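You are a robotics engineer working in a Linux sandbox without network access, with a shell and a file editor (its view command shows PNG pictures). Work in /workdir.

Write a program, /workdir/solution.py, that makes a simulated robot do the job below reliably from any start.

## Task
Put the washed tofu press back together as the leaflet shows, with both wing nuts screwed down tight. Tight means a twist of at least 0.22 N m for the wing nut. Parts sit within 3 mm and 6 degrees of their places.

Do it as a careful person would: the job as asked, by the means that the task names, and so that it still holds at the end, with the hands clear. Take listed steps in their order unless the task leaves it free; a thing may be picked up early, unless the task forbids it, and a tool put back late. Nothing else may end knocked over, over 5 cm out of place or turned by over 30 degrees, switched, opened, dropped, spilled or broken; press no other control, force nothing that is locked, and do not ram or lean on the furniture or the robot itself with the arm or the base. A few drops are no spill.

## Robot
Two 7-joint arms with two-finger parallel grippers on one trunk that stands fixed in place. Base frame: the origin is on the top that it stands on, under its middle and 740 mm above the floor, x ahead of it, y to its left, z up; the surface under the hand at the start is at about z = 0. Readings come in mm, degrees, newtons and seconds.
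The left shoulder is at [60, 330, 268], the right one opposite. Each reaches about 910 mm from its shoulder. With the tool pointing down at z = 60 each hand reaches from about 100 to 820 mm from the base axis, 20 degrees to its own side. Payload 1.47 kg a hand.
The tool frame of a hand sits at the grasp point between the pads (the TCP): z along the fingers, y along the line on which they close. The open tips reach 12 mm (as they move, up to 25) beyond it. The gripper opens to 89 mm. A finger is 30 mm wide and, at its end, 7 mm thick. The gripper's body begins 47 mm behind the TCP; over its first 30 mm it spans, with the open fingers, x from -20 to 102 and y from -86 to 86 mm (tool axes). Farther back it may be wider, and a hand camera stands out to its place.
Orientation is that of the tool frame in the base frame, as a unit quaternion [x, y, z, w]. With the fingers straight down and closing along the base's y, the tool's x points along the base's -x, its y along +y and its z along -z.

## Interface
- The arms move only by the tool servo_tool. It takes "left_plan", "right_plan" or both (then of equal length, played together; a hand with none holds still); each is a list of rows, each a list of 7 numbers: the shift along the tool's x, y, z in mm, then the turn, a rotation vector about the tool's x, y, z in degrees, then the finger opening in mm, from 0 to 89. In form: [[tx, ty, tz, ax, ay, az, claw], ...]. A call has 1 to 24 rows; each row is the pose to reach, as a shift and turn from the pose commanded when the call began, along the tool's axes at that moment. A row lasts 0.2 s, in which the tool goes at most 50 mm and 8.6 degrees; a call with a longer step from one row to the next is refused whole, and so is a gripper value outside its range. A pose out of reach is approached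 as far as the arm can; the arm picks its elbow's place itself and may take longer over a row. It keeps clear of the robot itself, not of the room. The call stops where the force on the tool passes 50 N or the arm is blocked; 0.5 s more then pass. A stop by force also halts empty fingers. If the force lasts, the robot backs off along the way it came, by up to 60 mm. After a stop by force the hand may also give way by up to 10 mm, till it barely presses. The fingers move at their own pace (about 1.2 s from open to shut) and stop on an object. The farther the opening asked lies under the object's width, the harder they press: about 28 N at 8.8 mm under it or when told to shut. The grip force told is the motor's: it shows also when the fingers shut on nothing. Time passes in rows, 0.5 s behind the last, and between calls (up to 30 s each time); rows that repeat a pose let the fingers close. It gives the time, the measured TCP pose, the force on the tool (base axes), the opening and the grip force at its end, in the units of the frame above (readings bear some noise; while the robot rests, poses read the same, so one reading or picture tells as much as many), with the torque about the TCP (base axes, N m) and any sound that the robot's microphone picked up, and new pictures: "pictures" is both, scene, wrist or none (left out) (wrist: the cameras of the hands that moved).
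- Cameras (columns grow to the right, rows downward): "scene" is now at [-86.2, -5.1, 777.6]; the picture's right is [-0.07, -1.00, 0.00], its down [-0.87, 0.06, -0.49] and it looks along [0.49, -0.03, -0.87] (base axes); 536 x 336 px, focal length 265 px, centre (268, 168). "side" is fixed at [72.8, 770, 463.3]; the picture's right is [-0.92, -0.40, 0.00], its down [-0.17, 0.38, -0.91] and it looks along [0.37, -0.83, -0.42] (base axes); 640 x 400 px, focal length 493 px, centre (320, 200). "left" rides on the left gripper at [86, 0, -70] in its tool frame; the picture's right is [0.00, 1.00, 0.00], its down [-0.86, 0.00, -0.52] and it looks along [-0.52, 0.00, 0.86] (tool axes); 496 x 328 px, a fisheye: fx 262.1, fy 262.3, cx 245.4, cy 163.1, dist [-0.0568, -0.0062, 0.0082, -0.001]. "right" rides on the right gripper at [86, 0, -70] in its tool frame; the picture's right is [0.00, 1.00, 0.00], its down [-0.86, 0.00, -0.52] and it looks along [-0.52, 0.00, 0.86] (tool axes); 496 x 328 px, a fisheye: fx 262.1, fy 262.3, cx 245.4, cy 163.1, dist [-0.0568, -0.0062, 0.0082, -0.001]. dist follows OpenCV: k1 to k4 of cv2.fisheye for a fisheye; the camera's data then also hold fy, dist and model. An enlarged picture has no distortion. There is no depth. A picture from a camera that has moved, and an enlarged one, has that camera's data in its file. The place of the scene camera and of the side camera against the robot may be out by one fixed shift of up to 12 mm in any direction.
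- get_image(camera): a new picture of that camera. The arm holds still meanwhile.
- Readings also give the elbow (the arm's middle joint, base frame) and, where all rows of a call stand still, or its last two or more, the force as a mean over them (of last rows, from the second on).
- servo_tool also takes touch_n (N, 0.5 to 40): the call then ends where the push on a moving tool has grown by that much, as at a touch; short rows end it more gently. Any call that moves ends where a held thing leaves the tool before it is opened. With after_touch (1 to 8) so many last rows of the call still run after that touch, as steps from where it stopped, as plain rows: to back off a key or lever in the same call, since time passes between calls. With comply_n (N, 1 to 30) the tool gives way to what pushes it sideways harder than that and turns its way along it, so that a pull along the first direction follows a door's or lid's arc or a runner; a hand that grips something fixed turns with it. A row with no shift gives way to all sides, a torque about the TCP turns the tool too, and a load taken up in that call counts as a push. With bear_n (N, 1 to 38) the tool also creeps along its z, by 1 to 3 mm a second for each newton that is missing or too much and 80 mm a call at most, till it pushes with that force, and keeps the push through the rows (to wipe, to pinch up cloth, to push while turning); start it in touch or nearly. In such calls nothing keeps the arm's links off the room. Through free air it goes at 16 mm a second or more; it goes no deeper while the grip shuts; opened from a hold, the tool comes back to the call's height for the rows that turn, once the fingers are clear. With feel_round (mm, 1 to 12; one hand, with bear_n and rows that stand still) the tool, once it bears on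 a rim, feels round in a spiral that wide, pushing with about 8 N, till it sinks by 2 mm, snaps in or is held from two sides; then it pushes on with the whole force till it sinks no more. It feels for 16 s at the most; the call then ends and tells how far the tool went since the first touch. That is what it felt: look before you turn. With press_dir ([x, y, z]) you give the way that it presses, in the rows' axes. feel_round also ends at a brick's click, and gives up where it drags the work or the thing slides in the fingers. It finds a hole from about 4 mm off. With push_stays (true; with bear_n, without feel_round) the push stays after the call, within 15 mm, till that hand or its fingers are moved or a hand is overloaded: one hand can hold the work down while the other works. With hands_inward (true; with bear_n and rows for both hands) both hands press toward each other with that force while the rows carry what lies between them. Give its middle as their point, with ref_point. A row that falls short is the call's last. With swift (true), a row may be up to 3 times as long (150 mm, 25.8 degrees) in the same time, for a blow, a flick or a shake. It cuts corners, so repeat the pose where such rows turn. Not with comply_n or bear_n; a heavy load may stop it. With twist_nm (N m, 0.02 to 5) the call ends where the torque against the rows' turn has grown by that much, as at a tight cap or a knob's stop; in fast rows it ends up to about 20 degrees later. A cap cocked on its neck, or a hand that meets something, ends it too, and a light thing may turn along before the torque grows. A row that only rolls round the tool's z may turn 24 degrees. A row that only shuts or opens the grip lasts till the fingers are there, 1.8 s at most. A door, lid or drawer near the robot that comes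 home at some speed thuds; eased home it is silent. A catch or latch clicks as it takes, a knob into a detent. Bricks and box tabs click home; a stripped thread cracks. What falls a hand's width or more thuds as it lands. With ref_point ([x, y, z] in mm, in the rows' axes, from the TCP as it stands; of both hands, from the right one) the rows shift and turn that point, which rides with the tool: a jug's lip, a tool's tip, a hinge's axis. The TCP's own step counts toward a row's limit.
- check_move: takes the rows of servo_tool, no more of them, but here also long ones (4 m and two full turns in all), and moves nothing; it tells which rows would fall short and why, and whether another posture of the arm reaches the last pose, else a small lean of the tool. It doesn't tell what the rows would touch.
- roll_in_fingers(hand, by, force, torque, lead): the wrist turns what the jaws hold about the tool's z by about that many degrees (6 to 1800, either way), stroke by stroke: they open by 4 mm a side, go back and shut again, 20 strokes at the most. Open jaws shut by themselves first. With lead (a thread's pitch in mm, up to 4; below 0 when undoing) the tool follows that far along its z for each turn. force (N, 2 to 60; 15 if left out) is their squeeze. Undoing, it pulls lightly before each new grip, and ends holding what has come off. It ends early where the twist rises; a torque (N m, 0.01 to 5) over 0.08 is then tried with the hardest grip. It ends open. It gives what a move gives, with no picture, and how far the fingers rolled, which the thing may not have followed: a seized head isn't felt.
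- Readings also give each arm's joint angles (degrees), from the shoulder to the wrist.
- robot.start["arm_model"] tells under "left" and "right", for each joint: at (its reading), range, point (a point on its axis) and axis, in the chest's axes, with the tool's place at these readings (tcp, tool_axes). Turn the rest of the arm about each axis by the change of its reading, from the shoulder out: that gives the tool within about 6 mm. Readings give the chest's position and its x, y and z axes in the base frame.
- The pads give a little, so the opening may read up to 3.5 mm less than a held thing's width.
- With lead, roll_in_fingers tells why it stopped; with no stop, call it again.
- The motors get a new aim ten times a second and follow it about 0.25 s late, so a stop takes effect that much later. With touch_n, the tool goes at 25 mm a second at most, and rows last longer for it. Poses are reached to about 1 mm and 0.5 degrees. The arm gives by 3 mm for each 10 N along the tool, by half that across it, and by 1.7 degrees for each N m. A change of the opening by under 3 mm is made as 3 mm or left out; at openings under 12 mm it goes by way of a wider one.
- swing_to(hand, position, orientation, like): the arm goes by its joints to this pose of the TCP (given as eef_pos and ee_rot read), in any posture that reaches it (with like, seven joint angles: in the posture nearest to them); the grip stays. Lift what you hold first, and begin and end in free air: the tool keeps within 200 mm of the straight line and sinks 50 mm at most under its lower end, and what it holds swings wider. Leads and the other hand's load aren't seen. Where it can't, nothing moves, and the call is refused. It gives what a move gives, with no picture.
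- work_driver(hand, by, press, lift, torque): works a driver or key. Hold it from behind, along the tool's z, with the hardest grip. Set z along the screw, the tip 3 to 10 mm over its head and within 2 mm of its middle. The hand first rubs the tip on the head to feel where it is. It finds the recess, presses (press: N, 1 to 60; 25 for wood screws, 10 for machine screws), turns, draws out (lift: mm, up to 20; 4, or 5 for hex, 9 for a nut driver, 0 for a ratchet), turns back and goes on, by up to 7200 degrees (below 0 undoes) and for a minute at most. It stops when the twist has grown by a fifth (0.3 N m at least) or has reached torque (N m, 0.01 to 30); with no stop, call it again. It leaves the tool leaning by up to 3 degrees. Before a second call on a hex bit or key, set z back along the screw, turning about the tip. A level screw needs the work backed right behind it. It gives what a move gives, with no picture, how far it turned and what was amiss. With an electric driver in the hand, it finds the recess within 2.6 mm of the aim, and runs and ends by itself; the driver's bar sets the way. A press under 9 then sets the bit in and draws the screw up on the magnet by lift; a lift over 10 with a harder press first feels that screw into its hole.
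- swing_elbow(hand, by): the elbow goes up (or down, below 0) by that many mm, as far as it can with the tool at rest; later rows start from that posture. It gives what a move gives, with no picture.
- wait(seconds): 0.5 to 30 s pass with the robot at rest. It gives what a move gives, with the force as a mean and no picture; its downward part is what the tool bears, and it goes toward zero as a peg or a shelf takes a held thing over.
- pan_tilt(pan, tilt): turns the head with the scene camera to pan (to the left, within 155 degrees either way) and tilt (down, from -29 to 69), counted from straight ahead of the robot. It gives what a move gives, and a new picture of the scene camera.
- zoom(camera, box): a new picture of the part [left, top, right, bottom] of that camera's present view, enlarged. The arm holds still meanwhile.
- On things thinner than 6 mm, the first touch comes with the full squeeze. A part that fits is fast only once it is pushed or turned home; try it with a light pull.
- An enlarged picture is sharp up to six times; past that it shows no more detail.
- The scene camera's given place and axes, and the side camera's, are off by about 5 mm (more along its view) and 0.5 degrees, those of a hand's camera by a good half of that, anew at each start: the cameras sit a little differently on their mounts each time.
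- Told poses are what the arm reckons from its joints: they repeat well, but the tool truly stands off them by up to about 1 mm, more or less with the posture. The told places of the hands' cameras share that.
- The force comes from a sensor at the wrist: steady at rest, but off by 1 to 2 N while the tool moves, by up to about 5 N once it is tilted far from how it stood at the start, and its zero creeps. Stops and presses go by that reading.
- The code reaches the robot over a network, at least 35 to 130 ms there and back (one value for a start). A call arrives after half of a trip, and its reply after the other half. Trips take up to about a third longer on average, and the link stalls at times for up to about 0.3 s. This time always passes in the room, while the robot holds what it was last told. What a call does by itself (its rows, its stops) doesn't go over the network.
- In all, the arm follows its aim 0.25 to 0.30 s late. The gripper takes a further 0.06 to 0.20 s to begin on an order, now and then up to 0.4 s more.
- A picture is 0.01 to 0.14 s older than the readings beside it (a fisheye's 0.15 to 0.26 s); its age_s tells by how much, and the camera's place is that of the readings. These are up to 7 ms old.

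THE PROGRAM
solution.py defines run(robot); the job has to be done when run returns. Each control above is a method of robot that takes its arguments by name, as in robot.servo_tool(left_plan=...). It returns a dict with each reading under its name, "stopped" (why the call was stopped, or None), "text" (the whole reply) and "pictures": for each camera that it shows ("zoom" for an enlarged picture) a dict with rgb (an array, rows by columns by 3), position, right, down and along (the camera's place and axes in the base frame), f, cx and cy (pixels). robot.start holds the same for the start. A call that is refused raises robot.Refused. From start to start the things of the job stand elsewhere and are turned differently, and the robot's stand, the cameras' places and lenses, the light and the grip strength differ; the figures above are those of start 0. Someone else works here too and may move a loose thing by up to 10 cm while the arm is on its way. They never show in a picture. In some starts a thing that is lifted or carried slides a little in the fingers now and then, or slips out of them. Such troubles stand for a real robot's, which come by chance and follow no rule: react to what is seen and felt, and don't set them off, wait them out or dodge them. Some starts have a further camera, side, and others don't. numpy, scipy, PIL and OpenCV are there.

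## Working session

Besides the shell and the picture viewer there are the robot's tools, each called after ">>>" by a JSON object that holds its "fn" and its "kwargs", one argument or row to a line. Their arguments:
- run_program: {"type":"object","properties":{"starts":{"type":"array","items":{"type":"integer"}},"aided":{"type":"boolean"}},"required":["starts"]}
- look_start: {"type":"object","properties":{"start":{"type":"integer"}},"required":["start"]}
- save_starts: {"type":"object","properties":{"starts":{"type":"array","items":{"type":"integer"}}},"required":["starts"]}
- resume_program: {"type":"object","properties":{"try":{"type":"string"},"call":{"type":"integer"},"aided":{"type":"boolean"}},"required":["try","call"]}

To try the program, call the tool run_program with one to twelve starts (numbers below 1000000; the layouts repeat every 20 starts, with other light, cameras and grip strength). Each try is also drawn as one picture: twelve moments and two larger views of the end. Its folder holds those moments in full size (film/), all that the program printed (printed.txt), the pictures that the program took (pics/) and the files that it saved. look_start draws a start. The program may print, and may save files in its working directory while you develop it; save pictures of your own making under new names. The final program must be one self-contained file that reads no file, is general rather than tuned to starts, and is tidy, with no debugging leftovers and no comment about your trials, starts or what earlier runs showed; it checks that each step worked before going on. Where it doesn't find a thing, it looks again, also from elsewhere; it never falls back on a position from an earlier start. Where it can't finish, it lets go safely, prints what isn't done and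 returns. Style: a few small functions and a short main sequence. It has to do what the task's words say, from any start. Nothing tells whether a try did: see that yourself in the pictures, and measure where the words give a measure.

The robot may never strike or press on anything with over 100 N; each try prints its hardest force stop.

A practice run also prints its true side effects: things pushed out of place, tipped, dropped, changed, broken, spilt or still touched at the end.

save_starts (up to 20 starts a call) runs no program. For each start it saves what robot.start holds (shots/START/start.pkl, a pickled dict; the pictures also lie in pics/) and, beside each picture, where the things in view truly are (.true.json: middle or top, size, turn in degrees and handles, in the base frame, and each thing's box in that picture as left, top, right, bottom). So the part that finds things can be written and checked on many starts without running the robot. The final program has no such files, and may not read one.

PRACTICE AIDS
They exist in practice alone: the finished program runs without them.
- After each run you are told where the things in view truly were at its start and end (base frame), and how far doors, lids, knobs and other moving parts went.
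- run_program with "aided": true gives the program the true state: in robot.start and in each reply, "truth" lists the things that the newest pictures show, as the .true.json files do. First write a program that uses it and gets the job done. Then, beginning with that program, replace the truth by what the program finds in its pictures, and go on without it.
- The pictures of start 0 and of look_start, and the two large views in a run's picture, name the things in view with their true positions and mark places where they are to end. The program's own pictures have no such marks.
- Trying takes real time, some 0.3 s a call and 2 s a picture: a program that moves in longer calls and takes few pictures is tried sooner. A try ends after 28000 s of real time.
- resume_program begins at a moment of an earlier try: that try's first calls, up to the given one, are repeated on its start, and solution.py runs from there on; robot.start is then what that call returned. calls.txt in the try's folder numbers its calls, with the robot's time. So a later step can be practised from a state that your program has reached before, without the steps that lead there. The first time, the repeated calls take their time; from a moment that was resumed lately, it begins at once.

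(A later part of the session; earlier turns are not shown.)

```bash
sed -n 420,960p /workdir/tmp/final.py
```

```text
            hidden |= shape.hides(apply(back, self.pose[:3, 3]), apply(back, points), 1.0)
        return hidden

    def visible_edges(self, shape, pose, others=()):
        eye = apply(inv(pose), self.pose[:3, 3])
        points, ways = shape.edges_from(eye)
        keep = self.contains(self.project(apply(pose, points)))
        keep &= np.abs((unit(points - eye) * ways).sum(1)) < 0.96
        points, ways = points[keep], ways[keep]
        keep = ~shape.hides(eye, points, -0.08) & ~self.blocked(apply(pose, points), others)
        return points[keep], ways[keep]

    def slopes(self, points, ways, reach):
        """How sharply the colour changes across each edge point, in steps of half a pixel to either side."""
        pixels = self.project(points)
        along = unit(self.project(points + 0.1 * ways) - pixels)
        normals = along[:, ::-1] * (1, -1)
        steps = np.arange(-np.ceil(reach) - 1.5, np.ceil(reach) + 1.6, 0.5)
        line = pixels[:, None] + steps[:, None] * normals[:, None]
        profile = sum(self.sample(line + side * along[:, None]) for side in (-1.5, 0, 1.5)) / 3
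        slope = norm(profile[:, 2:] - profile[:, :-2], axis=2) / (profile[:, 1:-1].mean(2) + 100) * 100
        return pixels, normals, steps[1:-1], slope

    def match_edges(self, points, ways, reach):
        """For each edge point: its pixel, its normal, and the offset and strength of the edge found along that."""
        pixels, normals, steps, slope = self.slopes(points, ways, reach)
        before, here, after = slope[:, :-2], slope[:, 1:-1], slope[:, 2:]
        places = steps[1:-1] + 0.25 * np.clip((after - before) / np.maximum(2 * here - before - after, 1e-6), -1, 1)
        merit = ((here >= before) & (here > after)) * np.minimum(here, 30) * np.exp(-2 * (places / reach) ** 2)
        best = np.arange(len(points)), merit.argmax(1)
        return pixels, normals, places[best], here[best] * (merit[best] > 0)

    def sensitivity(self, pose, points, pixels, normals):
        """Pixels that each edge point moves along its normal for each mm and degree of the pose."""
        moved = [self.project(apply(pose @ twist(0.05 * step), points)) for step in np.eye(6)]
        return np.stack([((m - pixels) * normals).sum(1) / 0.05 for m in moved], 1)

    def scale_at(self, points):
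        return self.f / np.median(apply(inv(self.pose), points)[:, 2])


def search(shape, guess, view, spread, others=()):
    """The pose within about twice the spread of the guess whose edges meet the most contrast."""
    points, ways = view.visible_edges(shape, guess, others)
    if len(points) < 12:
        return guess
    random = np.random.default_rng(0)
    chosen = random.permutation(len(points))[:250]
    points, ways = points[chosen], ways[chosen]
    world, turned = apply(guess, points), ways @ guess[:3, :3].T
    rows = view.sensitivity(guess, points, *view.slopes(world, turned, 1)[:2]) * spread
    reach = float(np.clip(2.5 * np.percentile(norm(rows, axis=1), 90), 3, 80))
    _, _, steps, slope = view.slopes(world, turned, reach)
    contrast = np.clip((slope - 1.5) / 9, 0, 1).astype(np.float32) ** 0.7
    tries, width = random.normal(size=(3000, 6)), reach / 6
    for _ in range(6):
        size = 2 * int(width) + 1
        soft = cv2.blur(cv2.dilate(contrast, np.ones((1, size))), (size, 1))
        soft -= soft.mean(1, keepdims=True)
        columns = np.clip(np.round((tries @ rows.T - steps[0]) * 2), 0, len(steps) - 1).astype(int)
        score = soft[np.arange(len(points)), columns].mean(1) - 0.004 * (tries ** 2).sum(1)
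        best = tries[np.argsort(-score)[:25]]
        width *= 0.6
        wander = np.linalg.cholesky(inv(rows.T @ rows / len(rows) / max(width, 0.5) ** 2 + 4 * np.eye(6)))
        tries = np.vstack([best, np.repeat(best, 40, 0) + 0.6 * random.normal(size=(1000, 6)) @ wander.T])
    return guess @ twist(best[0] * spread)


def fit(shape, guess, views, spread, others=()):
    """Finds a pose near the guess from the edges in the views, of which the first should be the widest.

    spread tells how far the guess may be out along and about the shape's axes.
    Gives the pose, the share of its edges that were found (the direction with the fewest counts for half), and the
    information that the edges held.
    """
    spread = np.array(spread, float)
    prior = np.diag(1.0 / spread ** 2)
    pose, information = search(shape, guess, views[0], spread, others), np.zeros((6, 6))
    for stage in range(6):
        if stage % 3 == 0:
            edges = [view.visible_edges(shape, pose, others) for view in views]
        rows, offsets, weights, limits, hits, facings = [], [], [], [], [], []
        for view, (points, ways) in zip(views, edges):
            if len(points) == 0:
                continue
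            scale = view.scale_at(apply(pose, points))
            width = max(2.0, 0.45 * scale) * (1 + 2 * 0.5 ** stage)
            pixels, normals, offset, strength = view.match_edges(apply(pose, points), ways @ pose[:3, :3].T, width)
            rows.append(view.sensitivity(pose, points, pixels, normals))
            offsets.append(offset)
            weights.append(np.clip((strength - 1.5) / 6, 0, 1))
            limits.append(np.full(len(offset), width / 4))
            hits.append((strength > 3) & (np.abs(offset) < max(1.0, 0.3 * scale)))
            facings.append(normals)
        if sum(map(len, rows)) < 12:
            return guess, 0.0, information
        rows, offsets, weights, limits, hits, facings = map(np.concatenate, (rows, offsets, weights, limits, hits, facings))
        step = np.zeros(6)
        for loose in (3, 1.5, 1, 1):
            weight = weights / (1 + ((offsets - rows @ step) / (loose * limits)) ** 2) / (2 * limits) ** 2
            information = (rows.T * weight) @ rows
            step = np.linalg.solve(information + prior,
                                   rows.T @ (weight * offsets) - prior @ untwist(inv(guess) @ pose))
        pose = pose @ twist(step)
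    facing = (facings @ circle((0, 0), 1, 16).T) ** 4
    return pose, (hits.mean() + (hits @ facing / (facing.sum(0) + 0.5)).min()) / 2, information


# ---------------------------------------------------------------- finding things in a picture

Sighting = collections.namedtuple("Sighting", "merit pose")
BINS = 8


def overhead(views, points, pixel):
    """Joins views from one place into one that looks straight down on the points, with that many mm to a pixel."""
    eye = views[0].pose[:3, 3]
    ground = (points[:, :2] - eye[:2]) * eye[2] / np.maximum(eye[2] - points[:, 2:], eye[2] / 3)
    low, high = np.clip([ground.min(0) - 10, ground.max(0) + 10], [[-900], [-880]], [[1180], [1200]])
    xs, ys = np.arange(low[0], high[0], pixel), np.arange(high[1], low[1], -pixel)
    grid = np.stack(np.broadcast_arrays(xs + eye[0], ys[:, None] + eye[1], 0.0), -1)
    rgb, depth = np.zeros(grid.shape, np.float32), np.full(grid.shape[:2], -np.inf)
    for view in views:
        pixels = view.project(grid).astype(np.float32)
        inside = np.minimum(pixels + 1, np.array(view.rgb.shape[1::-1]) - pixels).min(2)
        inside = np.where(view.contains(pixels, 0), inside, np.minimum(inside, 0))
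        part = cv2.remap(view.rgb, pixels[..., 0], pixels[..., 1], cv2.INTER_LINEAR, borderMode=cv2.BORDER_REPLICATE)
        rgb[inside > depth], depth = part[inside > depth], np.maximum(depth, inside)
    joined = View({"position": eye, "right": (1, 0, 0), "down": (0, -1, 0), "along": (0, 0, -1), "rgb": rgb,
                   "f": eye[2] / pixel, "cx": 0.5 - low[0] / pixel, "cy": 0.5 + high[1] / pixel},
                  blockers=views[0].blockers)
    joined.shown = cv2.morphologyEx(np.uint8(depth > 0), cv2.MORPH_CLOSE, np.ones((5, 5))) > 0
    return joined


def silhouette(view, items):
    mask = np.zeros(view.shown.shape, np.uint8)
    for shape, pose in items:
        for hull in shape.hulls:
            pixels = np.clip(view.project(apply(pose, hull.points)), -30000, 30000).astype(np.int32)
            cv2.fillConvexPoly(mask, cv2.convexHull(pixels), 1)
    return mask > 0


def open_ground(view, others):
    """Where the view shows the table and what lies on it."""
    return view.shown & ~silhouette(view, view.blockers + [item for item in others if item[0] is LEAFLET])


def edge_maps(view, others, slack):
    """For each direction, how near each pixel is to an edge that the other things don't account for."""
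    gain = 100 / 8 / (view.smooth.mean(2, keepdims=True) + 100)
    across, down = (cv2.Sobel(view.smooth, -1, *order) * gain for order in ((1, 0), (0, 1)))
    known = np.zeros(view.shown.shape, np.uint8)
    for shape, pose in others:
        for pixel in view.project(apply(pose, view.visible_edges(shape, pose, without(others, pose))[0])):
            cv2.circle(known, pixel.round().astype(int).tolist(), 2, 1, -1)
    ground, size, maps = open_ground(view, others), (2 * slack + 1,) * 2, []
    for angle in np.arange(BINS) * np.pi / BINS:
        along, normal = (norm(across * np.cos(a) + down * np.sin(a), axis=2) for a in (angle, angle + np.pi / 2))
        strength = np.clip((normal - 1.5 * along - 1) / 4, 0, 1) * (ground & (known == 0))
        strength = np.maximum(strength, 0.35 * (~ground | (known > 0))).astype(np.float32)
        maps.append(cv2.blur(cv2.dilate(strength, cv2.getStructuringElement(cv2.MORPH_ELLIPSE, size)), size))
    return np.float32(maps - 0.3 * np.mean(maps, axis=0))


def without(items, pose):
    return [item for item in items if item[1] is not pose]


@functools.lru_cache(None)
def template(kind, direction):
    """A spread of the edge points that show from that direction."""
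    eye = kind.middle + 600 * unit(np.array(direction, float))
    points, ways = kind.edges_from(eye)
    shown = np.flatnonzero(~kind.hides(eye, points, -0.08))
    chosen = shown[np.linspace(0, len(shown) - 1, 70).astype(int)]
    return points[chosen], ways[chosen]


def best_match(kind, pose, view, maps, offsets):
    """The score and the pose where the kind's edges match best, among shifts of the pose along the table."""
    eye = view.pose[:3, 3]
    points, ways = template(kind, tuple(np.round(4 * unit(apply(inv(pose), eye) - kind.middle))))
    points = apply(pose, points)
    pixels = view.project(points)
    along = view.project(points + 0.1 * ways @ pose[:3, :3].T) - pixels
    bins = np.round(np.arctan2(along[:, 1], along[:, 0]) / np.pi * BINS).astype(int) % BINS
    moves = offsets * view.f / np.maximum(eye[2] - points[:, 2:], 20)
    columns = np.clip(pixels[:, :1] + moves + 0.5, 0, maps.shape[2] - 1).astype(int)
    rows = np.clip(pixels[:, 1:] - moves + 0.5, 0, maps.shape[1] - 1).astype(int) + bins[:, None] * maps.shape[1]
    scores = maps.take(rows[:, None] * maps.shape[2] + columns[:, :, None]).mean(0)
    x, y = np.unravel_index(scores.argmax(), scores.shape)
    return Sighting(scores[x, y], shift(offsets[x], offsets[y]) @ pose)


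def candidates(kind, attitudes, view, maps, spots, offsets):
    """Rough poses of the kind about the spots, the likeliest first."""
    step, found = np.degrees(1.5 * (offsets[1] - offsets[0]) / kind.extent.max()), []
    for attitude in attitudes:
        yaws = np.arange(-45, 45, step) if kind is LEAFLET else np.arange(0, 180 if kind.twofold(attitude) else 360, step)
        for spot in spots:
            matches = [best_match(kind, upright(*spot, yaw) @ attitude, view, maps, offsets) for yaw in yaws]
            scores = np.array([match.merit for match in matches])
            peaks = (scores >= np.roll(scores, 1)) & (scores >= np.roll(scores, -1))
            found += [match for match, peak in zip(matches, peaks) if peak]
    return sorted(found, key=lambda match: -match.merit)


def metal_spots(view, others, heights):
    """Points at these heights where something small is much bluer than its surroundings."""
    blue = np.uint8(np.clip(500 * (view.smooth[..., 2] + 5) / (view.smooth.sum(2) + 15), 0, 255))
    lifted = cv2.morphologyEx(cv2.GaussianBlur(blue, (0, 0), 1.2), cv2.MORPH_TOPHAT, np.ones((35, 35)))
    metal = cv2.GaussianBlur(np.float32(np.minimum(lifted, 30) * open_ground(view, others)), (0, 0), 8)
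    rows, columns = np.nonzero((metal == cv2.dilate(metal, np.ones((31, 31)))) & (metal > 4))
    order, eye = np.argsort(-metal[rows, columns])[:8], view.pose[:3, 3]
    slopes = (np.c_[columns, rows][order] - view.centre) * (1, -1) / view.f
    return [np.r_[eye[:2] + slope * (eye[2] - z - 9), z] for slope in slopes for z in heights]


def levelled(spread, pose):
    """A spread along and about the table's axes, told in the pose's own."""
    return np.sqrt(np.reshape(spread, (2, 3)) ** 2 @ pose[:3, :3] ** 2).ravel()


def examine(kind, guess, view, spread, others, more_views=()):
    """The fitted pose and its merit: the share of its edges that were found, less where little of it is in view."""
    pose = fit(kind, guess, [view, *more_views], levelled(spread, guess), others)[0]
    pose, share, _ = fit(kind, pose, [view, *more_views], levelled(spread, pose) / 2, others)
    eye = apply(inv(pose), view.pose[:3, 3])
    whole = (~kind.hides(eye, kind.edges_from(eye)[0], -0.08)).sum()
    return Sighting(share * min(1.0, 0.3 + 1.2 * len(view.visible_edges(kind, pose, others)[0]) / whole), pose)


def plausible(kind, pose, view, others):
    """Whether the thing would lie on something, with no good part of it inside the others, and is not one of them."""
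    points, middle = apply(pose, kind.skin), apply(pose, kind.middle)
    ray = unit(middle - view.pose[:3, 3])
    if any(shape is kind and norm(np.cross(ray, apply(at, kind.middle) - middle)) < 12 for shape, at in others):
        return False
    depths = [shape.distance(apply(inv(at), points)) + 4 * (shape in BOARDS) for shape, at in others]
    depth = np.min([points[:, 2] + 5] + depths, axis=0)
    return (depth < 2).mean() < 0.6 and (depth < -2.5).mean() < 0.2 and (depth.min() < 8 or points[:, 2].min() < 24)


def locate(kind, view, area, others, askew=False):
    """The best sighting of a thing of that kind whose middle lies in the area, given by two opposite corners.

    If askew, the thing may also lean on the others or lie on top of them.
    """
    low, high = np.array(area, float)
    reach, loose = norm(kind.extent[:2]), kind in PARTS
    heights = (4, 26, 50, 78, 104) if askew else (4,) if kind is NUT else (8 * loose,)
    volume = box_corners(*zip(low - reach, high + reach), (0, 2 * kind.extent[2] + 20 + heights[-1]))
    above = overhead([view], volume, 1.0 if kind is NUT else 1.5)
    if kind is NUT:
        spots = [spot for spot in metal_spots(above, others, heights) if (spot[:2] > low).all() and (spot[:2] < high).all()]
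        maps, offsets, spread = edge_maps(above, others, 1), np.arange(-12, 13, 2.0), np.array([2, 2, 3, 6, 6, 6])
    else:
        spots = list(itertools.product(*(np.arange(start, end, 100) + 50 for start, end in zip(low, high)), heights))
        maps, offsets = edge_maps(above, others, 2), np.arange(-48, 49, 4.0)
        spread = np.array([4, 4, 5, 4, 4, 2.5] if loose else [4, 4, 2, 0.5, 0.5, 2])
    attitudes = kind.rests + (kind.leanings() if askew else [])
    tried, best = [], Sighting(0.0, None)
    for score, guess in candidates(kind, attitudes, above, maps, spots, offsets):
        if len(tried) == (30 if askew else 8):
            break
        if all(max(gap_between(guess @ twin, earlier)) > 12 for earlier in tried for twin in kind.twins):
            tried.append(guess)
            sighting = examine(kind, guess, view, spread * (1, 1, 2, 2, 2, 1) if askew else spread, others)
            if sighting.merit > best.merit and (not loose or plausible(kind, sighting.pose, view, others)):
                best = sighting
    return best


# ---------------------------------------------------------------- the arms

MOUNT = shift(86.2, 0, -70.5) @ turn("y", -31.1) @ turn("z", 90)
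OPEN = 89


class Trouble(Exception):
    """A step did not work out."""


class Moved(Trouble):
    """The base is no longer where the step was aimed."""


class NoWay(Trouble):
    """The arm can't go where it should."""


def pointing_down(x, y, z, yaw, lean=0.0):
    """A tool pose with the camera on the side of the yaw."""
    return upright(x, y, z, yaw) @ turn("x", 180) @ turn("y", lean)


class Chain:
    """An arm's kinematics, for many postures at once."""

    def __init__(self, model, chest):
        self.rest, self.limits = np.array(model["at"]), np.array(model["range"]) + (2, -2)
        self.points, self.axes = apply(chest, model["point"]), unit(np.array(model["axis"])) @ chest[:3, :3].T
        self.tool = shift(*model["tcp"])
        self.tool[:3, :3] = Rotation.from_matrix(np.array(model["tool_axes"]).T).as_matrix()
        self.tool = chest @ self.tool

    def forward(self, angles):
        """The tool's poses, and each joint's place and axis."""
        frames, points, axes = np.tile(np.eye(4), (len(angles), 1, 1)), [], []
        for point, axis, angle in zip(self.points, self.axes, np.radians(angles - self.rest).T):
            points.append(frames[:, :3, :3] @ point + frames[:, :3, 3])
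            axes.append(frames[:, :3, :3] @ axis)
            step = np.tile(np.eye(4), (len(angles), 1, 1))
            step[:, :3, :3] = Rotation.from_rotvec(angle[:, None] * axis).as_matrix()
            step[:, :3, 3] = point - step[:, :3, :3] @ point
            frames = frames @ step
        return frames @ self.tool, np.stack(points, 1), np.stack(axes, 1)

    def links(self, angles):
        """Points along the forearm and the wrist."""
        tools, points, axes = self.forward(angles)
        elbow, wrist = points[:, 3], points[:, 5]
        forearm = axes[:, 4] * ((elbow - wrist) * axes[:, 4]).sum(1, keepdims=True)
        neck = tools[:, :3, 3] - 240 * tools[:, :3, 2]
        return np.stack([wrist + part * forearm for part in np.linspace(0, 1, 8)] + [elbow, points[:, 6], neck], 1)

    def housing(self, points, axes):
        """Where the upper arm starts, to one side of the shoulder."""
        return points[..., 1, :] + 90 * axes[..., 1, :] * np.sign(self.axes[0, 2])

    def clears_itself(self, angles, carried):
        """Whether the points that the tool carries stay off the shoulder and the upper arm."""
        tools, points, axes = self.forward(angles)
        spots = carried @ tools[:, :3, :3].transpose(0, 2, 1) + tools[:, None, :3, 3]
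        housing, clear = self.housing(points, axes), np.ones(len(angles), bool)
        for end in (points[:, 1], points[:, 2]):
            span, offsets = (end - housing)[:, None], spots - housing[:, None]
            along = np.clip((offsets * span).sum(2, keepdims=True) / (span ** 2).sum(2, keepdims=True), 0, 1)
            clear &= norm(offsets - along * span, axis=2).min(1) > 66
        return clear

    def bulk(self, angles):
        """The room that the upper arm and the forearm take in one posture, with the margin that the robot keeps."""
        _, (points,), (axes,) = self.forward(angles[None])
        housing = self.housing(points, axes)
        ball = 80 * unit(np.delete(box_corners(*[(-1, 0, 1)] * 3), 13, 0))
        bulk = Shape()
        for ends in ([points[1], housing], [housing, points[2]], [points[3], points[5]], [points[5], points[6]]):
            bulk.solid(np.vstack([end + ball for end in ends]))
        return bulk

    def solve(self, goals, seeds):
        """Joint angles for each goal, keeping the elbow's swivel near its seed, and whether they reach it."""
        angles = seeds.copy()
        for count in range(45):
            tools, points, axes = self.forward(angles)
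            turns = Rotation.from_matrix(goals[:, :3, :3] @ tools[:, :3, :3].transpose(0, 2, 1)).as_rotvec()
            error = np.c_[goals[:, :3, 3] - tools[:, :3, 3], 200 * turns]
            rates = np.concatenate([np.cross(axes, tools[:, None, :3, 3] - points), 200 * axes], 2)
            pinned = (angles <= self.limits[:, 0]) | (angles >= self.limits[:, 1])
            pinned[:, 6] = False
            rates[pinned] *= 0.3
            swivel = np.zeros_like(angles)
            swivel[:, 2] = np.radians(seeds - angles)[:, 2] * 0.2 * (count < 30)
            error_left = error - np.einsum("nj,njk->nk", swivel, rates)
            push = np.linalg.solve(rates.transpose(0, 2, 1) @ rates + 100 * np.eye(6), error_left[..., None])
            step = np.degrees((rates @ push)[..., 0] + swivel)
            angles += step * np.minimum(1, 20 / np.maximum(np.abs(step).max(1, keepdims=True), 1e-9))
            angles[:, :6] = np.clip(angles[:, :6], *self.limits[:6].T)
        angles[:, 6] = (angles[:, 6] + 180) % 360 - 180
        return angles, (norm(error, axis=1) < 1) & (np.abs(angles[:, 6]) < self.limits[6, 1])

    def postures(self, goals):
        """Postures with the elbow swung to either side for each goal, with how awkward they are, or infinity."""
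        swivels = np.array([0.0, 45, -45, 80, -80])
        away = goals[:, :3, 3] - 250 * goals[:, :3, 2] - self.points[0]
        seeds = np.tile([0.0, 10, 0, 130, 0, 70, 0], (len(goals), len(swivels), 1))
        seeds[..., 0] = np.degrees(np.arctan2(away[:, 1:2], away[:, :1])) * np.sign(self.axes[0, 2]) - swivels
        seeds[..., 2] = swivels
        angles, reached = self.solve(np.repeat(goals, len(swivels), 0), seeds.reshape(-1, 7))
        slack = np.minimum(angles - self.limits[:, 0], self.limits[:, 1] - angles)
        awkward = (np.exp(-slack / (6, 6, 6, 4, 6, 6, 12)).sum(1) * 4 + (angles[:, 2] / 50) ** 2 + (angles[:, 4] / 70) ** 2
                   + 6 * np.exp(-np.abs(angles[:, 5]) / 12) + 8 * np.exp((10 - angles[:, 3]) / 30)
                   + np.exp((angles[:, 3] - 165) / 7))
        reached &= (angles[:, 5] > 8) & (np.abs(angles[:, 4]) < 110) & (angles[:, 1] + angles[:, 3] < 240)
        return angles.reshape(len(goals), -1, 7), np.where(reached, awkward, np.inf).reshape(len(goals), -1)


class Arm:
    """One arm with its gripper and its camera."""

    def __init__(self, robot, name):
        self.robot, self.name, self.reply = robot, name, robot.start
        chest = shift(*robot.start["chest position"])
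        chest[:3, :3] = np.array(robot.start["chest axes"]).T
        self.chain = Chain(robot.start["arm_model"][name], chest)
        self.shoulder = self.chain.points[0]
        self.side, self.feet = np.sign(self.shoulder[1]), self.shoulder[:2] * [(0, 0), (1, 1), (1, -1)]
        self.rest_pose = pointing_down(self.shoulder[0] - 60, self.shoulder[1] + 400 * self.side, 240, 60 * self.side)
        self.lens = robot.start["pictures"][name]
        self.aim, self.opening = self.pose, OPEN
        self.correction, self.bias, self.blockers = np.eye(4), np.eye(4), []
        self.held, self.hold, self.width = None, None, None
        self.refused = []

    def reading(self, name):
        return np.array(self.reply[f"{self.name}_{name}"])

    @property
    def pose(self):
        pose = shift(*self.reading("eef_pos"))
        pose[:3, :3] = Rotation.from_quat(self.reading("ee_rot")).as_matrix()
        return pose

    @property
    def angles(self):
        return self.reading("joint angles")

    @property
    def gap(self):
        return float(self.reading("finger_gap"))

    @property
    def load_pose(self):
        return self.pose @ self.bias @ self.hold

    def shun(self, pose):
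        """Notes a pose of the tool that didn't work, so that others are preferred."""
        self.refused.append(pose)

    def check_hold(self):
        if self.held and (self.gap < self.opening + 4 or "left the tool" in str(self.reply["stopped"])):
            thing, self.held = self.held, None
            thing.pose = self.load_pose
            thing.lose()
            raise Trouble(f"the {thing.kind.name} slipped out")

    def rows_to(self, goal, step, degrees):
        six = untwist(inv(self.aim) @ goal)
        count = int(max(1, np.ceil(norm(six[:3]) / step), np.ceil(norm(six[3:]) / degrees)))
        return [[*(six * (row + 1) / count), self.opening] for row in range(min(count, 24))], count <= 24

    def play(self, rows, **options):
        """Runs the rows; tells whether they ran to their end."""
        try:
            self.reply = self.robot.servo_tool(**{f"{self.name}_plan": np.array(rows, float).tolist()}, **options)
        except self.robot.Refused as refusal:
            raise Trouble(f"a move was refused: {refusal}") from None
        self.aim = self.aim @ twist(rows[-1][:6])
        distance, angle = gap_between(self.aim, self.pose)
        arrived = not self.reply["stopped"] and distance < 4 and angle < 3
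        if not arrived or "bear_n" in options or "comply_n" in options:
            self.aim = self.pose
        return arrived

    def line(self, goal, step=30.0, degrees=8.0, **options):
        """Moves straight to the goal; tells whether it got there."""
        while True:
            rows, last = self.rows_to(goal, step, degrees)
            arrived = self.play(rows, **options)
            if last or not arrived:
                return arrived

    def reaches(self, goal):
        rows = np.array(self.rows_to(goal, 15, 8)[0]).tolist()
        return "fall short" not in self.robot.check_move(**{f"{self.name}_plan": rows})["text"]

    def go(self, goal, step=30.0):
        arrived = self.line(goal, step) or not self.reply["stopped"] and self.line(goal, step)
        self.check_hold()
        if not arrived:
            raise Trouble(f"the {self.name} hand was held up: {self.reply['stopped'] or 'out of reach'}")

    def rise(self, height, step=10.0, **options):
        """Moves up, and also away from the robot's body where that is too near; tells whether it got there."""
        goal, offsets = raised(self.aim, height), self.aim[:2, 3] - self.feet
        away = shift(*25 * unit(offsets[norm(offsets, axis=1).argmin()]))
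        return self.line(goal, step, **options) or not self.reply["stopped"] and self.line(away @ goal, step, **options)

    def fingers(self, opening):
        self.opening = float(np.clip(opening, 0, OPEN))
        self.play([[0, 0, 0, 0, 0, 0, self.opening]])

    def swing(self, goal, angles):
        """Goes by the joints; where the robot refuses, the way is taken in halves."""
        try:
            self.reply = self.robot.swing_to(hand=self.name, position=goal[:3, 3].tolist(), like=angles.tolist(),
                                             orientation=Rotation.from_matrix(goal[:3, :3]).as_quat().tolist())
        except self.robot.Refused as refusal:
            if np.abs(angles - self.angles)[:6].max() < 25:
                raise NoWay(f"the {self.name} arm finds no way: {refusal}") from None
            middle = (self.angles + angles) / 2
            self.swing(self.chain.forward(middle[None])[0][0], middle)
            self.swing(goal, angles)
        self.aim = self.pose
        self.check_hold()
        if self.reply["stopped"]:
            raise Trouble(f"the {self.name} arm was held up: {self.reply['stopped']}")

    def box_round(self, points):
        """The part of the fisheye picture whose enlargement shows the points."""
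        local = apply(inv(self.pose @ MOUNT @ self.correction), points)
        flat = np.clip(local[:, :2] / np.maximum(local[:, 2:], 20), -0.85, 0.85)
        half = np.ptp(flat, axis=0).max() / 2 + 0.06
        square = (flat.min(0) + flat.max(0)) / 2 + half * np.array([(-1, -1), (1, -1), (1, 1), (-1, 1)])
        angles = np.arctan(norm(square, axis=1, keepdims=True))
        pixels = unit(square) * angles * (1 + self.lens["dist"][0] * angles ** 2) * self.lens["f"]
        columns, rows = np.sort(pixels + (self.lens["cx"], self.lens["cy"]), axis=0).T
        height, width = self.lens["rgb"].shape[:2]
        left, top = np.clip([columns[1], rows[1]], 0, [width - 40, height - 40])
        right, bottom = np.clip([columns[2], rows[2]], [left + 40, top + 40], [width, height])
        return [float(value) for value in (left, top, right, bottom)]

    def look(self, points, settle=True):
        if settle:
            self.reply = self.robot.wait(seconds=0.5)
            self.check_hold()
        picture = self.robot.zoom(camera=self.name, box=self.box_round(points))["pictures"]["zoom"]
        view = View(picture, self.correction)
        view.tool = view.told @ inv(MOUNT)
        view.blockers = [(hand_shape(round(self.gap), False), view.tool)] + self.blockers
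        self.bias = inv(self.pose) @ view.tool
        if self.held:
            self.held.pose = self.load_pose
        return view


# ---------------------------------------------------------------- the table with all that is on it; ways and grasps

TRAVEL_HEIGHTS, HOVER, BERTH = (105.0, 170.0, 230.0, 300.0), 65.0, 230.0
Grasp = collections.namedtuple("Grasp", "tool width cost play slack", defaults=[14, 0])
Plan = collections.namedtuple("Plan", "cost arm grasp angles target sequel", defaults=[None])


class Thing:
    """A thing's pose is None while it is not known; its seat is its pose on the base, once it is there."""

    def __init__(self, kind, pose=None):
        self.kind, self.pose, self.seat = kind, pose, None
```

```bash
sed -n 960,1420p /workdir/tmp/final.py
```

```text
        self.kind, self.pose, self.seat = kind, pose, None
        self.step, self.aimed_at, self.turned_by = None, None, None
        self.sought_at, self.stuck_at, self.shifts = [], [], 0

    @property
    def middle(self):
        return apply(self.pose, self.kind.middle)

    @property
    def outline(self):
        return apply(self.pose, self.kind.corners)

    def lose(self):
        self.sought_at.append(self.pose)
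        self.pose = self.seat = self.step = None


def clearance(points, obstacles, limit=25.0):
    """The least distance of the points from the table and the obstacles, up to the limit."""
    columns = np.ascontiguousarray(points.T)
    low, high = columns.min(1), columns.max(1)
    least = min(limit, low[2])
    for shape, pose in obstacles:
        axes, middle = pose[:3, :3], apply(pose, shape.middle)
        if (np.abs(middle - (low + high) / 2) < np.abs(axes) @ shape.extent + (high - low) / 2 + least).all():
            local = axes.T @ (columns - middle[:, None])
            near = local[:, (np.abs(local) < shape.extent[:, None] + least).all(0)]
            if near.size:
                least = min(least, shape.distance(near.T + shape.middle).min())
    return least


def robot_body(feet, margin):
    """The trunk and the columns that carry the shoulders; with a margin, the room that the robot keeps round them."""
    body = Shape()
    trunk, column = ((0, 70, 56), (70, 300, 36)), ((0, 14, 65), (14, 190, 48), (190, 340, 66))
    for foot, levels in zip(feet, (trunk, column, column)):
        for low, high, radius in levels:
            body.solid(np.vstack([circle((*foot, z), radius + margin * (high > 14), 12) for z in (low, high)]))
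    for foot in feet[1:] if margin else ():
        body.solid(np.vstack([circle((*foot, z), radius, 24) for z, radius in ((14, 62), (36, 73), (78, 73), (105, 60))]))
    return body


class Cell:
    """The robot and what it knows of the things on the table."""

    def __init__(self, robot):
        self.robot = robot
        self.arms = [Arm(robot, "left"), Arm(robot, "right")]
        self.things = [Thing(kind) for kind in (LEAFLET, BASE, LONG_WALL, LONG_WALL, SHORT_WALL, SHORT_WALL, LID, BAR,
                                                FLOOR, NUT, NUT, *BOARDS)]
        self.head_correction = np.eye(4)
        self.feet = self.arms[0].feet
        mast = Shape()
        mast.rod(0, 50, 300, 800)
        self.frame = [(robot_body(self.feet, 15), np.eye(4)), (mast, np.eye(4))]
        self.parked = {arm: [] for arm in self.arms}
        for arm in self.arms:
            arm.blockers = [(robot_body(self.feet, 0), np.eye(4))]
        self.rests = {arm: self.postures(arm, [arm.rest_pose])[0][0] for arm in self.arms}
        self.parked = {arm: [(arm.chain.bulk(self.rests[arm]), np.eye(4))] for arm in self.arms}

    def of(self, *kinds):
        return [thing for thing in self.things if thing.kind in kinds]

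    @property
    def base(self):
        return self.of(BASE)[0]

    def set_base(self, pose):
        self.base.pose = pose
        for thing in self.seated():
            thing.pose = None if pose is None else pose @ thing.seat

    def seated(self):
        return [thing for thing in self.things if thing.seat is not None]

    def holder(self, thing=None):
        """The arm that holds the thing, or anything."""
        return next((arm for arm in self.arms if arm.held and thing in (None, arm.held)), None)

    def forget_refusals(self):
        for arm in self.arms:
            arm.refused.clear()

    def other(self, arm):
        return self.arms[arm is self.arms[0]]

    def around(self, *left_out):
        """Shape and pose of each thing on the table."""
        left_out += tuple(arm.held for arm in self.arms)
        return [(thing.kind, thing.pose) for thing in self.things if thing not in left_out and thing.pose is not None]

    def obstacles(self, *left_out):
        return self.around(*left_out) + self.frame

    def occluders(self, *things):
        """All that may hide the things, with what the hands hold."""
        return [(other.kind, other.pose) for other in self.things if other not in things and other.pose is not None]

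    def on_board(self, points):
        """Whether the points all lie over one board."""
        inside = points * (1, 1, 0) + (0, 0, BOARD_TOP / 2)
        return any(shape.distance(apply(inv(pose), inside)).max() < 0 for shape, pose in self.around() if shape in BOARDS)

    def over(self, tool, height):
        """The pose from which the hand comes down: straight above, but beside a foot back along the fingers."""
        beside = norm(tool[:2, 3] - self.feet, axis=1).min() < 140
        return tool @ shift(z=height / tool[2, 2]) if beside else raised(tool, height)

    def postures(self, arm, poses, lift=0.0):
        """For each pose the arm's best posture and its cost, which is infinite where there is none.

        The arm must also be able to rise from there by the lift.
        """
        poses = np.array(poses)
        angles, costs = arm.chain.postures(poses)
        costs += np.abs(angles - arm.angles).mean(2) / 100
        for refused in arm.refused:
            apart = inv(refused) @ poses
            costs[(norm(apart[:, :3, 3], axis=1) < 30) & (apart.trace(axis1=1, axis2=2) > 3.8)] += 10
        left = np.nonzero(costs < np.inf)
        if len(left[0]):
            costs[left] += self.tightness(arm, angles[left])
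            if lift:
                higher, reached = arm.chain.solve(raised(poses[left[0]], lift), angles[left])
                costs[left] += np.where(reached, self.tightness(arm, higher), np.inf)
        best = np.arange(len(costs)), costs.argmin(1)
        return angles[best], costs[best]

    def tightness(self, arm, angles):
        """The cost of the arm's nearness to tall things and to the robot, for each posture."""
        points = arm.chain.links(angles).reshape(-1, 3)
        room = points[:, 2].copy()
        for shape, pose in self.obstacles() + self.parked[self.other(arm)]:
            if apply(pose, shape.corners)[:, 2].max() > 100:
                room = np.minimum(room, shape.distance(apply(inv(pose), points)))
        corners, tools = hand_shape(OPEN).corners[::2], arm.chain.forward(angles)[0]
        hands = corners @ tools[:, :3, :3].transpose(0, 2, 1) + tools[:, None, :3, 3]
        apart = self.parked[self.other(arm)][0][0].distance(hands.reshape(-1, 3)) if self.parked[self.other(arm)] else room
        room = np.minimum(room.reshape(len(angles), -1).min(1) - 52, apart.reshape(len(angles), -1).min(1))
        clear = (room > 0) & arm.chain.clears_itself(angles, corners)
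        return np.where(clear, 2 * np.exp(-np.abs(room) / 15), np.inf)

    def carried(self, arm):
        """Points on the hand and on what it holds, in the tool's frame."""
        points = hand_shape(round(arm.gap)).skin
        return points if arm.held is None else np.vstack([points, apply(arm.hold, arm.held.kind.skin)])

    def swing_is_free(self, arm, start, end):
        other, points = self.other(arm), self.carried(arm)
        robot = self.frame + [(other.chain.bulk(other.angles), np.eye(4)), (hand_shape(OPEN), other.pose)]
        path = np.linspace(start, end, int(np.abs(end - start).max() / 4) + 2)
        spots = [apply(pose, points) for pose in arm.chain.forward(path)[0]]
        links = arm.chain.links(path).reshape(-1, 3)
        margin = min(5, clearance(spots[0], robot) - 4, clearance(spots[-1], robot) - 4)
        return (arm.chain.clears_itself(path, points[::3]).all()
                and clearance(links, self.around(), 60) > 52 and clearance(links, robot, 40) > 30
                and all(spot[:, 2].min() > TRAVEL_HEIGHTS[0] - 20 and clearance(spot, self.around()) > 20
                        and clearance(spot, robot) > margin for spot in spots))

    def stations(self, arm, pose, angles):
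        """Places over the pose, if possible well in front of the robot, from or to which the arm may swing.

        Each comes with its cost and the arm's posture.
        """
        points, things = apply(pose, self.carried(arm)), self.around()
        lifts = np.unique(np.maximum(np.array(TRAVEL_HEIGHTS) - points[:, 2].min(), 0))
        x, y = (self.feet - pose[:2, 3]).T
        out = max([0, *(x + np.sqrt(np.abs(BERTH ** 2 - y ** 2)))[np.abs(y) < BERTH]])
        least, parts = min(10, clearance(points, things) - 1), np.linspace(0.1, 1, 10)
        moves = np.array([(0, 0, lift) for lift in lifts] + [
            (out, 0, lift) for lift in lifts
            if out and all(clearance(points + (part * out, 0, part * lift), things) > least for part in parts)])
        poses = np.array([shift(*move) @ pose for move in moves])
        postures, reached = arm.chain.solve(poses, np.tile(angles, (len(poses), 1)))
        costs = moves[:, 2] + 3 * (out - moves[:, 0])
        return list(zip(costs[reached], poses[reached], postures[reached]))

    def routes(self, arm, goal, angles):
        """A pose above the hand, one above the goal and the postures from one to the other: the direct ways first."""
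        ways = list(itertools.product(self.stations(arm, arm.aim, arm.angles), self.stations(arm, goal, angles)))
        ways.sort(key=lambda way: way[0][0] + way[1][0])
        yield from ((start, end, [before, after]) for (_, start, before), (_, end, after) in ways)
        halts = []
        for pose, seed in ((arm.aim, arm.angles), (goal, angles)):
            poses = np.array([pointing_down(360, y, z, yaw_of(pose)) for z in (220, 330)
                              for y in (arm.shoulder[1], np.clip(pose[1, 3], -400, 400), arm.shoulder[1] / 3)])
            postures, reached = arm.chain.solve(poses, np.tile(seed, (len(poses), 1)))
            halts.append(list(postures[reached]))
        for between in [[halt] for halt in halts[0] + halts[1]] + list(itertools.product(*halts)):
            yield from ((start, end, [before, *between, after]) for (_, start, before), (_, end, after) in ways)

    def hop(self, arm, goal, angles):
        """Rises, swings over to the goal in the given posture, and stays above it; tells whether there was a way."""
        free = functools.cache(lambda before, after: self.swing_is_free(arm, np.array(before), np.array(after)))
        rises = functools.cache(lambda move: norm(move) < 3 or arm.reaches(shift(*move) @ arm.aim))
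        for start, end, postures in self.routes(arm, goal, angles):
            move, stops = tuple((start - arm.aim)[:3, 3]), [tuple(posture) for posture in postures]
            if all(map(free, stops, stops[1:])) and rises(move):
                if norm(move) >= 3:
                    arm.go(start, 40)
                for halt in postures[1:-1]:
                    arm.swing(arm.chain.forward(halt[None])[0][0], halt)
                arm.swing(end, postures[-1])
                return True
        return False

    def unwind(self, arm):
        """Gets the arm out of a corner: high up, and then into an easy posture in front of its shoulder."""
        front = pointing_down(380, arm.shoulder[1], 340, 0)
        for x, z in ((0, 220), (300, 220), (300, 340)):
            if gap_between(arm.aim, front)[0] > 10 and (x == 0 or arm.aim[2, 3] > OVER_STUDS + 30):
                arm.line(shift(max(0, x - arm.aim[0, 3]), 0, max(0, z - arm.aim[2, 3])) @ arm.aim, touch_n=10)
        if gap_between(arm.aim, front)[0] > 10 and arm.aim[2, 3] > 260:
            arm.swing(front, self.postures(arm, [front])[0][0])

    def approach(self, arm, goal, angles):
        if not self.hop(arm, goal, angles):
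            self.unwind(arm)
            if not self.hop(arm, goal, angles):
                raise NoWay(f"the {arm.name} arm has no free way")

    def travel(self, arm, goal, angles=None, descent=0.0):
        """Brings the tool to the goal over the top of everything, in a posture that suits the descent from there."""
        if angles is None:
            (angles,), (cost,) = self.postures(arm, [raised(goal, -descent)], descent)
            if cost == np.inf:
                raise NoWay(f"the {arm.name} arm doesn't reach")
        distance, angle = gap_between(arm.aim, goal)
        if distance > 25 or angle > 20 or np.abs(angles - arm.angles).max() > 60:
            if self.other(arm).held is None:
                self.park(self.other(arm))
            self.approach(arm, goal, angles)
        if not arm.reaches(goal):
            raise NoWay(f"the {arm.name} arm can't get down there")
        arm.go(goal, 40)

    def park(self, arm):
        if gap_between(arm.aim, arm.rest_pose)[0] > 100:
            self.approach(arm, arm.rest_pose, self.rests[arm])


@functools.lru_cache(None)
def grasps_of(kind):
    """Ways to pinch the part from an edge of a pair of its faces, with how much each is disliked."""
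    grasps = []
    for frame, width, half_x, half_z, dislike in kind.pinches:
        for quarter in range(4):
            along, across = (half_x, half_z) if quarter % 2 == 0 else (half_z, half_x)
            edge = frame @ turn("y", 90 * quarter) @ shift(z=-across)
            depths = [depth for depth in (26, 21, 17, 14, 10.5, 7) if depth < 2 * across]
            offsets = [offset for offset in range(-54, 55, 6) if abs(offset) <= max(0, along - 8)]
            for offset, depth, lean, spin in itertools.product(offsets, depths, range(-45, 46, 15), (0, 180)):
                tool = edge @ shift(offset, 0, depth) @ turn("y", lean) @ turn("z", spin) @ shift(z=-finger_reach(width))
                cost = (offset / 20) ** 2 + abs(lean) / 30 + 5 * (1 - depth / depths[0]) + 3 * (quarter % 2)
                grasps.append(Grasp(tool, width, cost + dislike))
    return grasps


@functools.lru_cache(None)
def swept_hand(width, play):
    """The hand as it closes on that width from that much wider."""
    opening, hand = min(OPEN, round(width + play)), Shape()
    hand.include(hand_shape(opening), shift(z=finger_reach(width) - finger_reach(opening)))
    return hand


def crowding(hand, tool, obstacles):
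    """The cost of the hand's nearness to the obstacles; the finger tips may come close to what lies under them."""
    if clearance(apply(raised(tool, 1.2), hand.skin), obstacles, 3) < 2.4:
        return np.inf
    studs = min((hand.distance(apply(inv(tool) @ pose, STUD_AXES)).min() - 4 for shape, pose in obstacles if shape is BASE),
                default=np.inf)
    return np.inf if studs < 2 else 10 / max(min(studs, clearance(apply(raised(tool, 10), hand.skin), obstacles, 12)), 1)


def slant(tools):
    return np.degrees(np.arccos(np.clip(-tools[..., 2, 2], -1, 1)))


def plans_for(cell, thing, start, targets, grasps, steepest=50, breadth=3.5):
    """Ways to take the thing from the start and bring it to one of the targets, the best first."""
    targets, tools = np.reshape(targets, (-1, 4, 4)), np.array([grasp.tool for grasp in grasps])
    first, last = slant(start @ tools), slant(targets[:, None] @ tools)
    costs = ((first / 45) ** 2 + (last / 45) ** 2 + [grasp.cost for grasp in grasps]
             + norm((targets - start)[:, None, :2, 3], axis=2) / 300)
    obstacles, plans = cell.obstacles(thing), []

    @functools.cache
    def taking(index):
        hand = swept_hand(grasps[index].width, grasps[index].play)
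        cost = crowding(hand, start @ tools[index], obstacles)
        return cost if cost < np.inf and thing.kind.distance(apply(tools[index], hand.skin)).min() > 3 else np.inf

    pairs = sorted(zip(*np.nonzero((first < 50) & (last < steepest))), key=lambda pair: costs[pair])
    options = ((costs[pair] + taking(pair[1]), costs[pair], grasps[pair[1]], targets[pair[0]])
               for pair in pairs if taking(pair[1]) < np.inf)
    for _ in range(16):
        batch = list(itertools.islice(options, 120))
        if not batch or plans and batch[0][1] + 7 > plans[0].cost + breadth:
            break
        free = [(cost + crowding(swept_hand(grasp.width, 8), target @ grasp.tool, obstacles), grasp, target)
                for cost, _, grasp, target in batch]
        free = [option for option in free if option[0] < np.inf]
        for arm in cell.arms if free else ():
            angles, there = cell.postures(arm, [start @ grasp.tool for _, grasp, _ in free], HOVER)
            both = there + cell.postures(arm, [target @ grasp.tool for _, grasp, target in free], 110)[1]
            plans += [Plan(cost + both[k], arm, grasp, angles[k], target)
                      for k, (cost, grasp, target) in enumerate(free) if cost + both[k] < 45]
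        plans.sort(key=lambda plan: plan.cost)
    return plans


def free_places(cell, thing, attitude):
    """Poses in that attitude on open, level ground, at a few spots on either side of the table."""
    attitude = thing.kind.grounded(attitude)
    halves = np.abs(apply(attitude, thing.kind.corners)[:, :2]).max(0) + 22
    ground = box_corners(*[np.linspace(-half, half, int(half / 2.5)) for half in halves], [0])
    obstacles, places = cell.obstacles(thing), []

    def level(pose):
        points = apply(raised(pose, 5), ground)
        return clearance(points, obstacles) > 4.5 and (pose[2, 3] == 0 or cell.on_board(points))

    for side in SIDES:
        spots, chosen = box_corners(range(160, 520, 30), range(side * 90, side * 500, side * 30), [0]), []
        for spot in sorted(spots, key=lambda spot: norm(spot - (380, side * 280, 0))):
            if len(chosen) < 4 and all(norm(spot - other) > 70 for other in chosen):
                poses = list(filter(level, (upright(*spot[:2], z, yaw) for z in (BOARD_TOP, 0) for yaw in range(0, 360, 30))))
                places += [pose @ attitude for pose in (poses[len(chosen) % 2::2] if len(poses) > 6 else poses)]
                chosen += [spot] if poses else []
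    return places


def other_places(cell, thing, attitude):
    return [place for place in free_places(cell, thing, attitude) if norm((place - thing.pose)[:2, 3]) > 100]


# ---------------------------------------------------------------- looking

TABLE = ((20, -600), (620, 600))
LOOKOUTS = ((270, 370), (310, -360), (330, 0), (130, 170), (130, -170), (480, 330), (480, -330), (150, 480), (150, -480))


def surest(sightings):
    return max(sightings, key=lambda sighting: sighting.merit)


def square(middle, half):
    return middle[:2] - half, middle[:2] + half


def outward(arm, point):
    return np.degrees(np.arctan2(*(point[1::-1] - arm.shoulder[1::-1])))


def face(cell, arm, point, distance, slants):
    """Aims the hand's camera at the point with the first of these swivels and leans that works, if any does."""
    for swivel, lean in slants:
        eye = pointing_down(0, 0, 0, outward(arm, point) + swivel, lean) @ MOUNT
        eye[:3, 3] = point - distance * eye[:3, 2]
        if clearance(apply(eye @ inv(MOUNT), cell.carried(arm)), cell.obstacles(), 30) > 25:
            try:
                cell.travel(arm, eye @ inv(MOUNT))
                return True
            except NoWay:
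                pass
    return False


def face_anyhow(cell, point, distance, first_swivel=0):
    """Gives the arm that then looks at the point, or None."""
    slants = [(first_swivel + swivel, lean) for swivel in (0, 50, -50, 110, -110) for lean in (0, 20, 35)]
    arms = [cell.holder()] if cell.holder() else sorted(cell.arms, key=lambda arm: norm(arm.aim[:3, 3] - point))
    return next((arm for arm in arms if face(cell, arm, point, distance, slants)), None)


def overview(cell):
    """The table as the head sees it, joined from enlarged tiles."""
    for arm in cell.arms:
        cell.park(arm)
    whole = View(cell.robot.pan_tilt(pan=0, tilt=62)["pictures"]["scene"])
    volume = box_corners((-20, 900), (-640, 660), (0, 60))
    pixels = np.clip(whole.project(volume), 0, whole.shown.shape[::-1])
    xs, ys = (np.linspace(low, high, count).tolist() for low, high, count in zip(pixels.min(0), pixels.max(0), (5, 4)))
    blockers = cell.arms[0].blockers + [item for arm in cell.arms for item in cell.parked[arm]]
    tiles = [cell.robot.zoom(camera="scene", box=[xs[i], ys[j], xs[i + 1], ys[j + 1]])["pictures"]["zoom"]
             for i in range(4) for j in range(3)]
    view = overhead([View(tile, blockers=blockers) for tile in tiles], volume, 0.9)
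    view.pose = cell.head_correction @ view.pose
    return view


def lookout(cell, spot, swivel=0):
    """The surroundings of the spot as a hand sees them from high up, or None."""
    point = np.array([*spot[:2], 0.0])
    arm = face_anyhow(cell, point, 440, swivel)
    if arm is None:
        return None
    camera = arm.pose @ MOUNT
    tiles = [arm.look(apply(camera, 400 * box_corners((0, 0.72 * x), (-0.1, y), [1])), settle=(x, y) == (-1, -0.8))
             for x in SIDES for y in (-0.8, 0.6)]
    return overhead(tiles, box_corners(*zip(*square(point, 330)), (0, 70)), 0.9)


def adopt(thing, sighting):
    """Takes the sighting for true, unless it is doubtful or the thing has often been sought there in vain."""
    merit, pose = sighting
    if merit > thing.kind.least_merit and sum(gap_between(pose, earlier)[0] < 15 for earlier in thing.sought_at) < 3:
        thing.pose = pose


def pick_out(cell, things, view, area, askew=False):
    """Notes the poses of those unknown things that the view shows."""
    for thing in things:
        if thing.pose is None:
            adopt(thing, locate(thing.kind, view, area, cell.occluders(thing), askew))


def trace(cell, thing, view):
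    """Looks for a lost part straight below where it was, and leaning or lying on other things round there."""
    last, others = thing.sought_at[-1], cell.occluders(thing)
    lowest = apply(last, thing.kind.corners)[:, 2].min()
    sightings = [examine(thing.kind, raised(last, -fall), view, (3, 3, 5, 4, 4, 3), others) for fall in np.arange(0, lowest, 10)]
    sightings = [sighting for sighting in sightings if plausible(thing.kind, sighting.pose, view, others)]
    adopt(thing, surest(sightings + [locate(thing.kind, view, square(last[:3, 3], 150), others, True)]))


def seek(cell, thing):
    """Looks for the thing from several sides where it was last, then with the head, then from further places."""
    last = [pose[:2, 3] for pose in thing.sought_at[-1:]]
    spots = sorted(np.array(LOOKOUTS), key=lambda spot: sum(norm(spot - place) for place in last))
    looks = [(place, swivel) for place in last for swivel in (0, 100, -100)]
    for count, (spot, swivel) in enumerate(looks + [(None, 0)] + [(spot, swivel) for swivel in (0, 90) for spot in spots]):
        view = lookout(cell, spot, swivel) if spot is not None else None if cell.holder() else overview(cell)
        if view is not None:
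            pick_out(cell, [thing], view, TABLE if spot is None else square(spot, 250))
            if thing.pose is None and thing.kind in PARTS and count < len(looks):
                trace(cell, thing, view)
            elif thing.kind in PARTS and swivel:
                pick_out(cell, [thing], view, square(spot, 150), True)
        if thing.pose is not None:
            return
    del thing.sought_at[:-1]
    raise Trouble(f"the {thing.kind.name} is nowhere to be seen")


def refind(cell, arm, thing):
    """Looks at the thing from where the hand is; it is lost if it doesn't show there."""
    kind, others = thing.kind, cell.occluders(thing)
    view = arm.look(apply(thing.pose, kind.middle + box_corners(*zip(-kind.extent - 6, kind.extent + 6))))
    guesses = [thing.pose @ turn("z", roll) for roll in ((0, -20, 20, -38, 38) if kind is NUT else (0,))]
    spread = (2, 2, 2, 6, 6, 6) if kind is NUT else (4, 4, 4, 4, 4, 3)
    best = surest(examine(kind, guess, view, spread, others) for guess in guesses)
    if best.merit < SURE:
        best = surest([best, locate(kind, view, square(thing.middle, 50), others)])
    if best.merit > LIKELY:
        thing.pose = best.pose
    else:
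```

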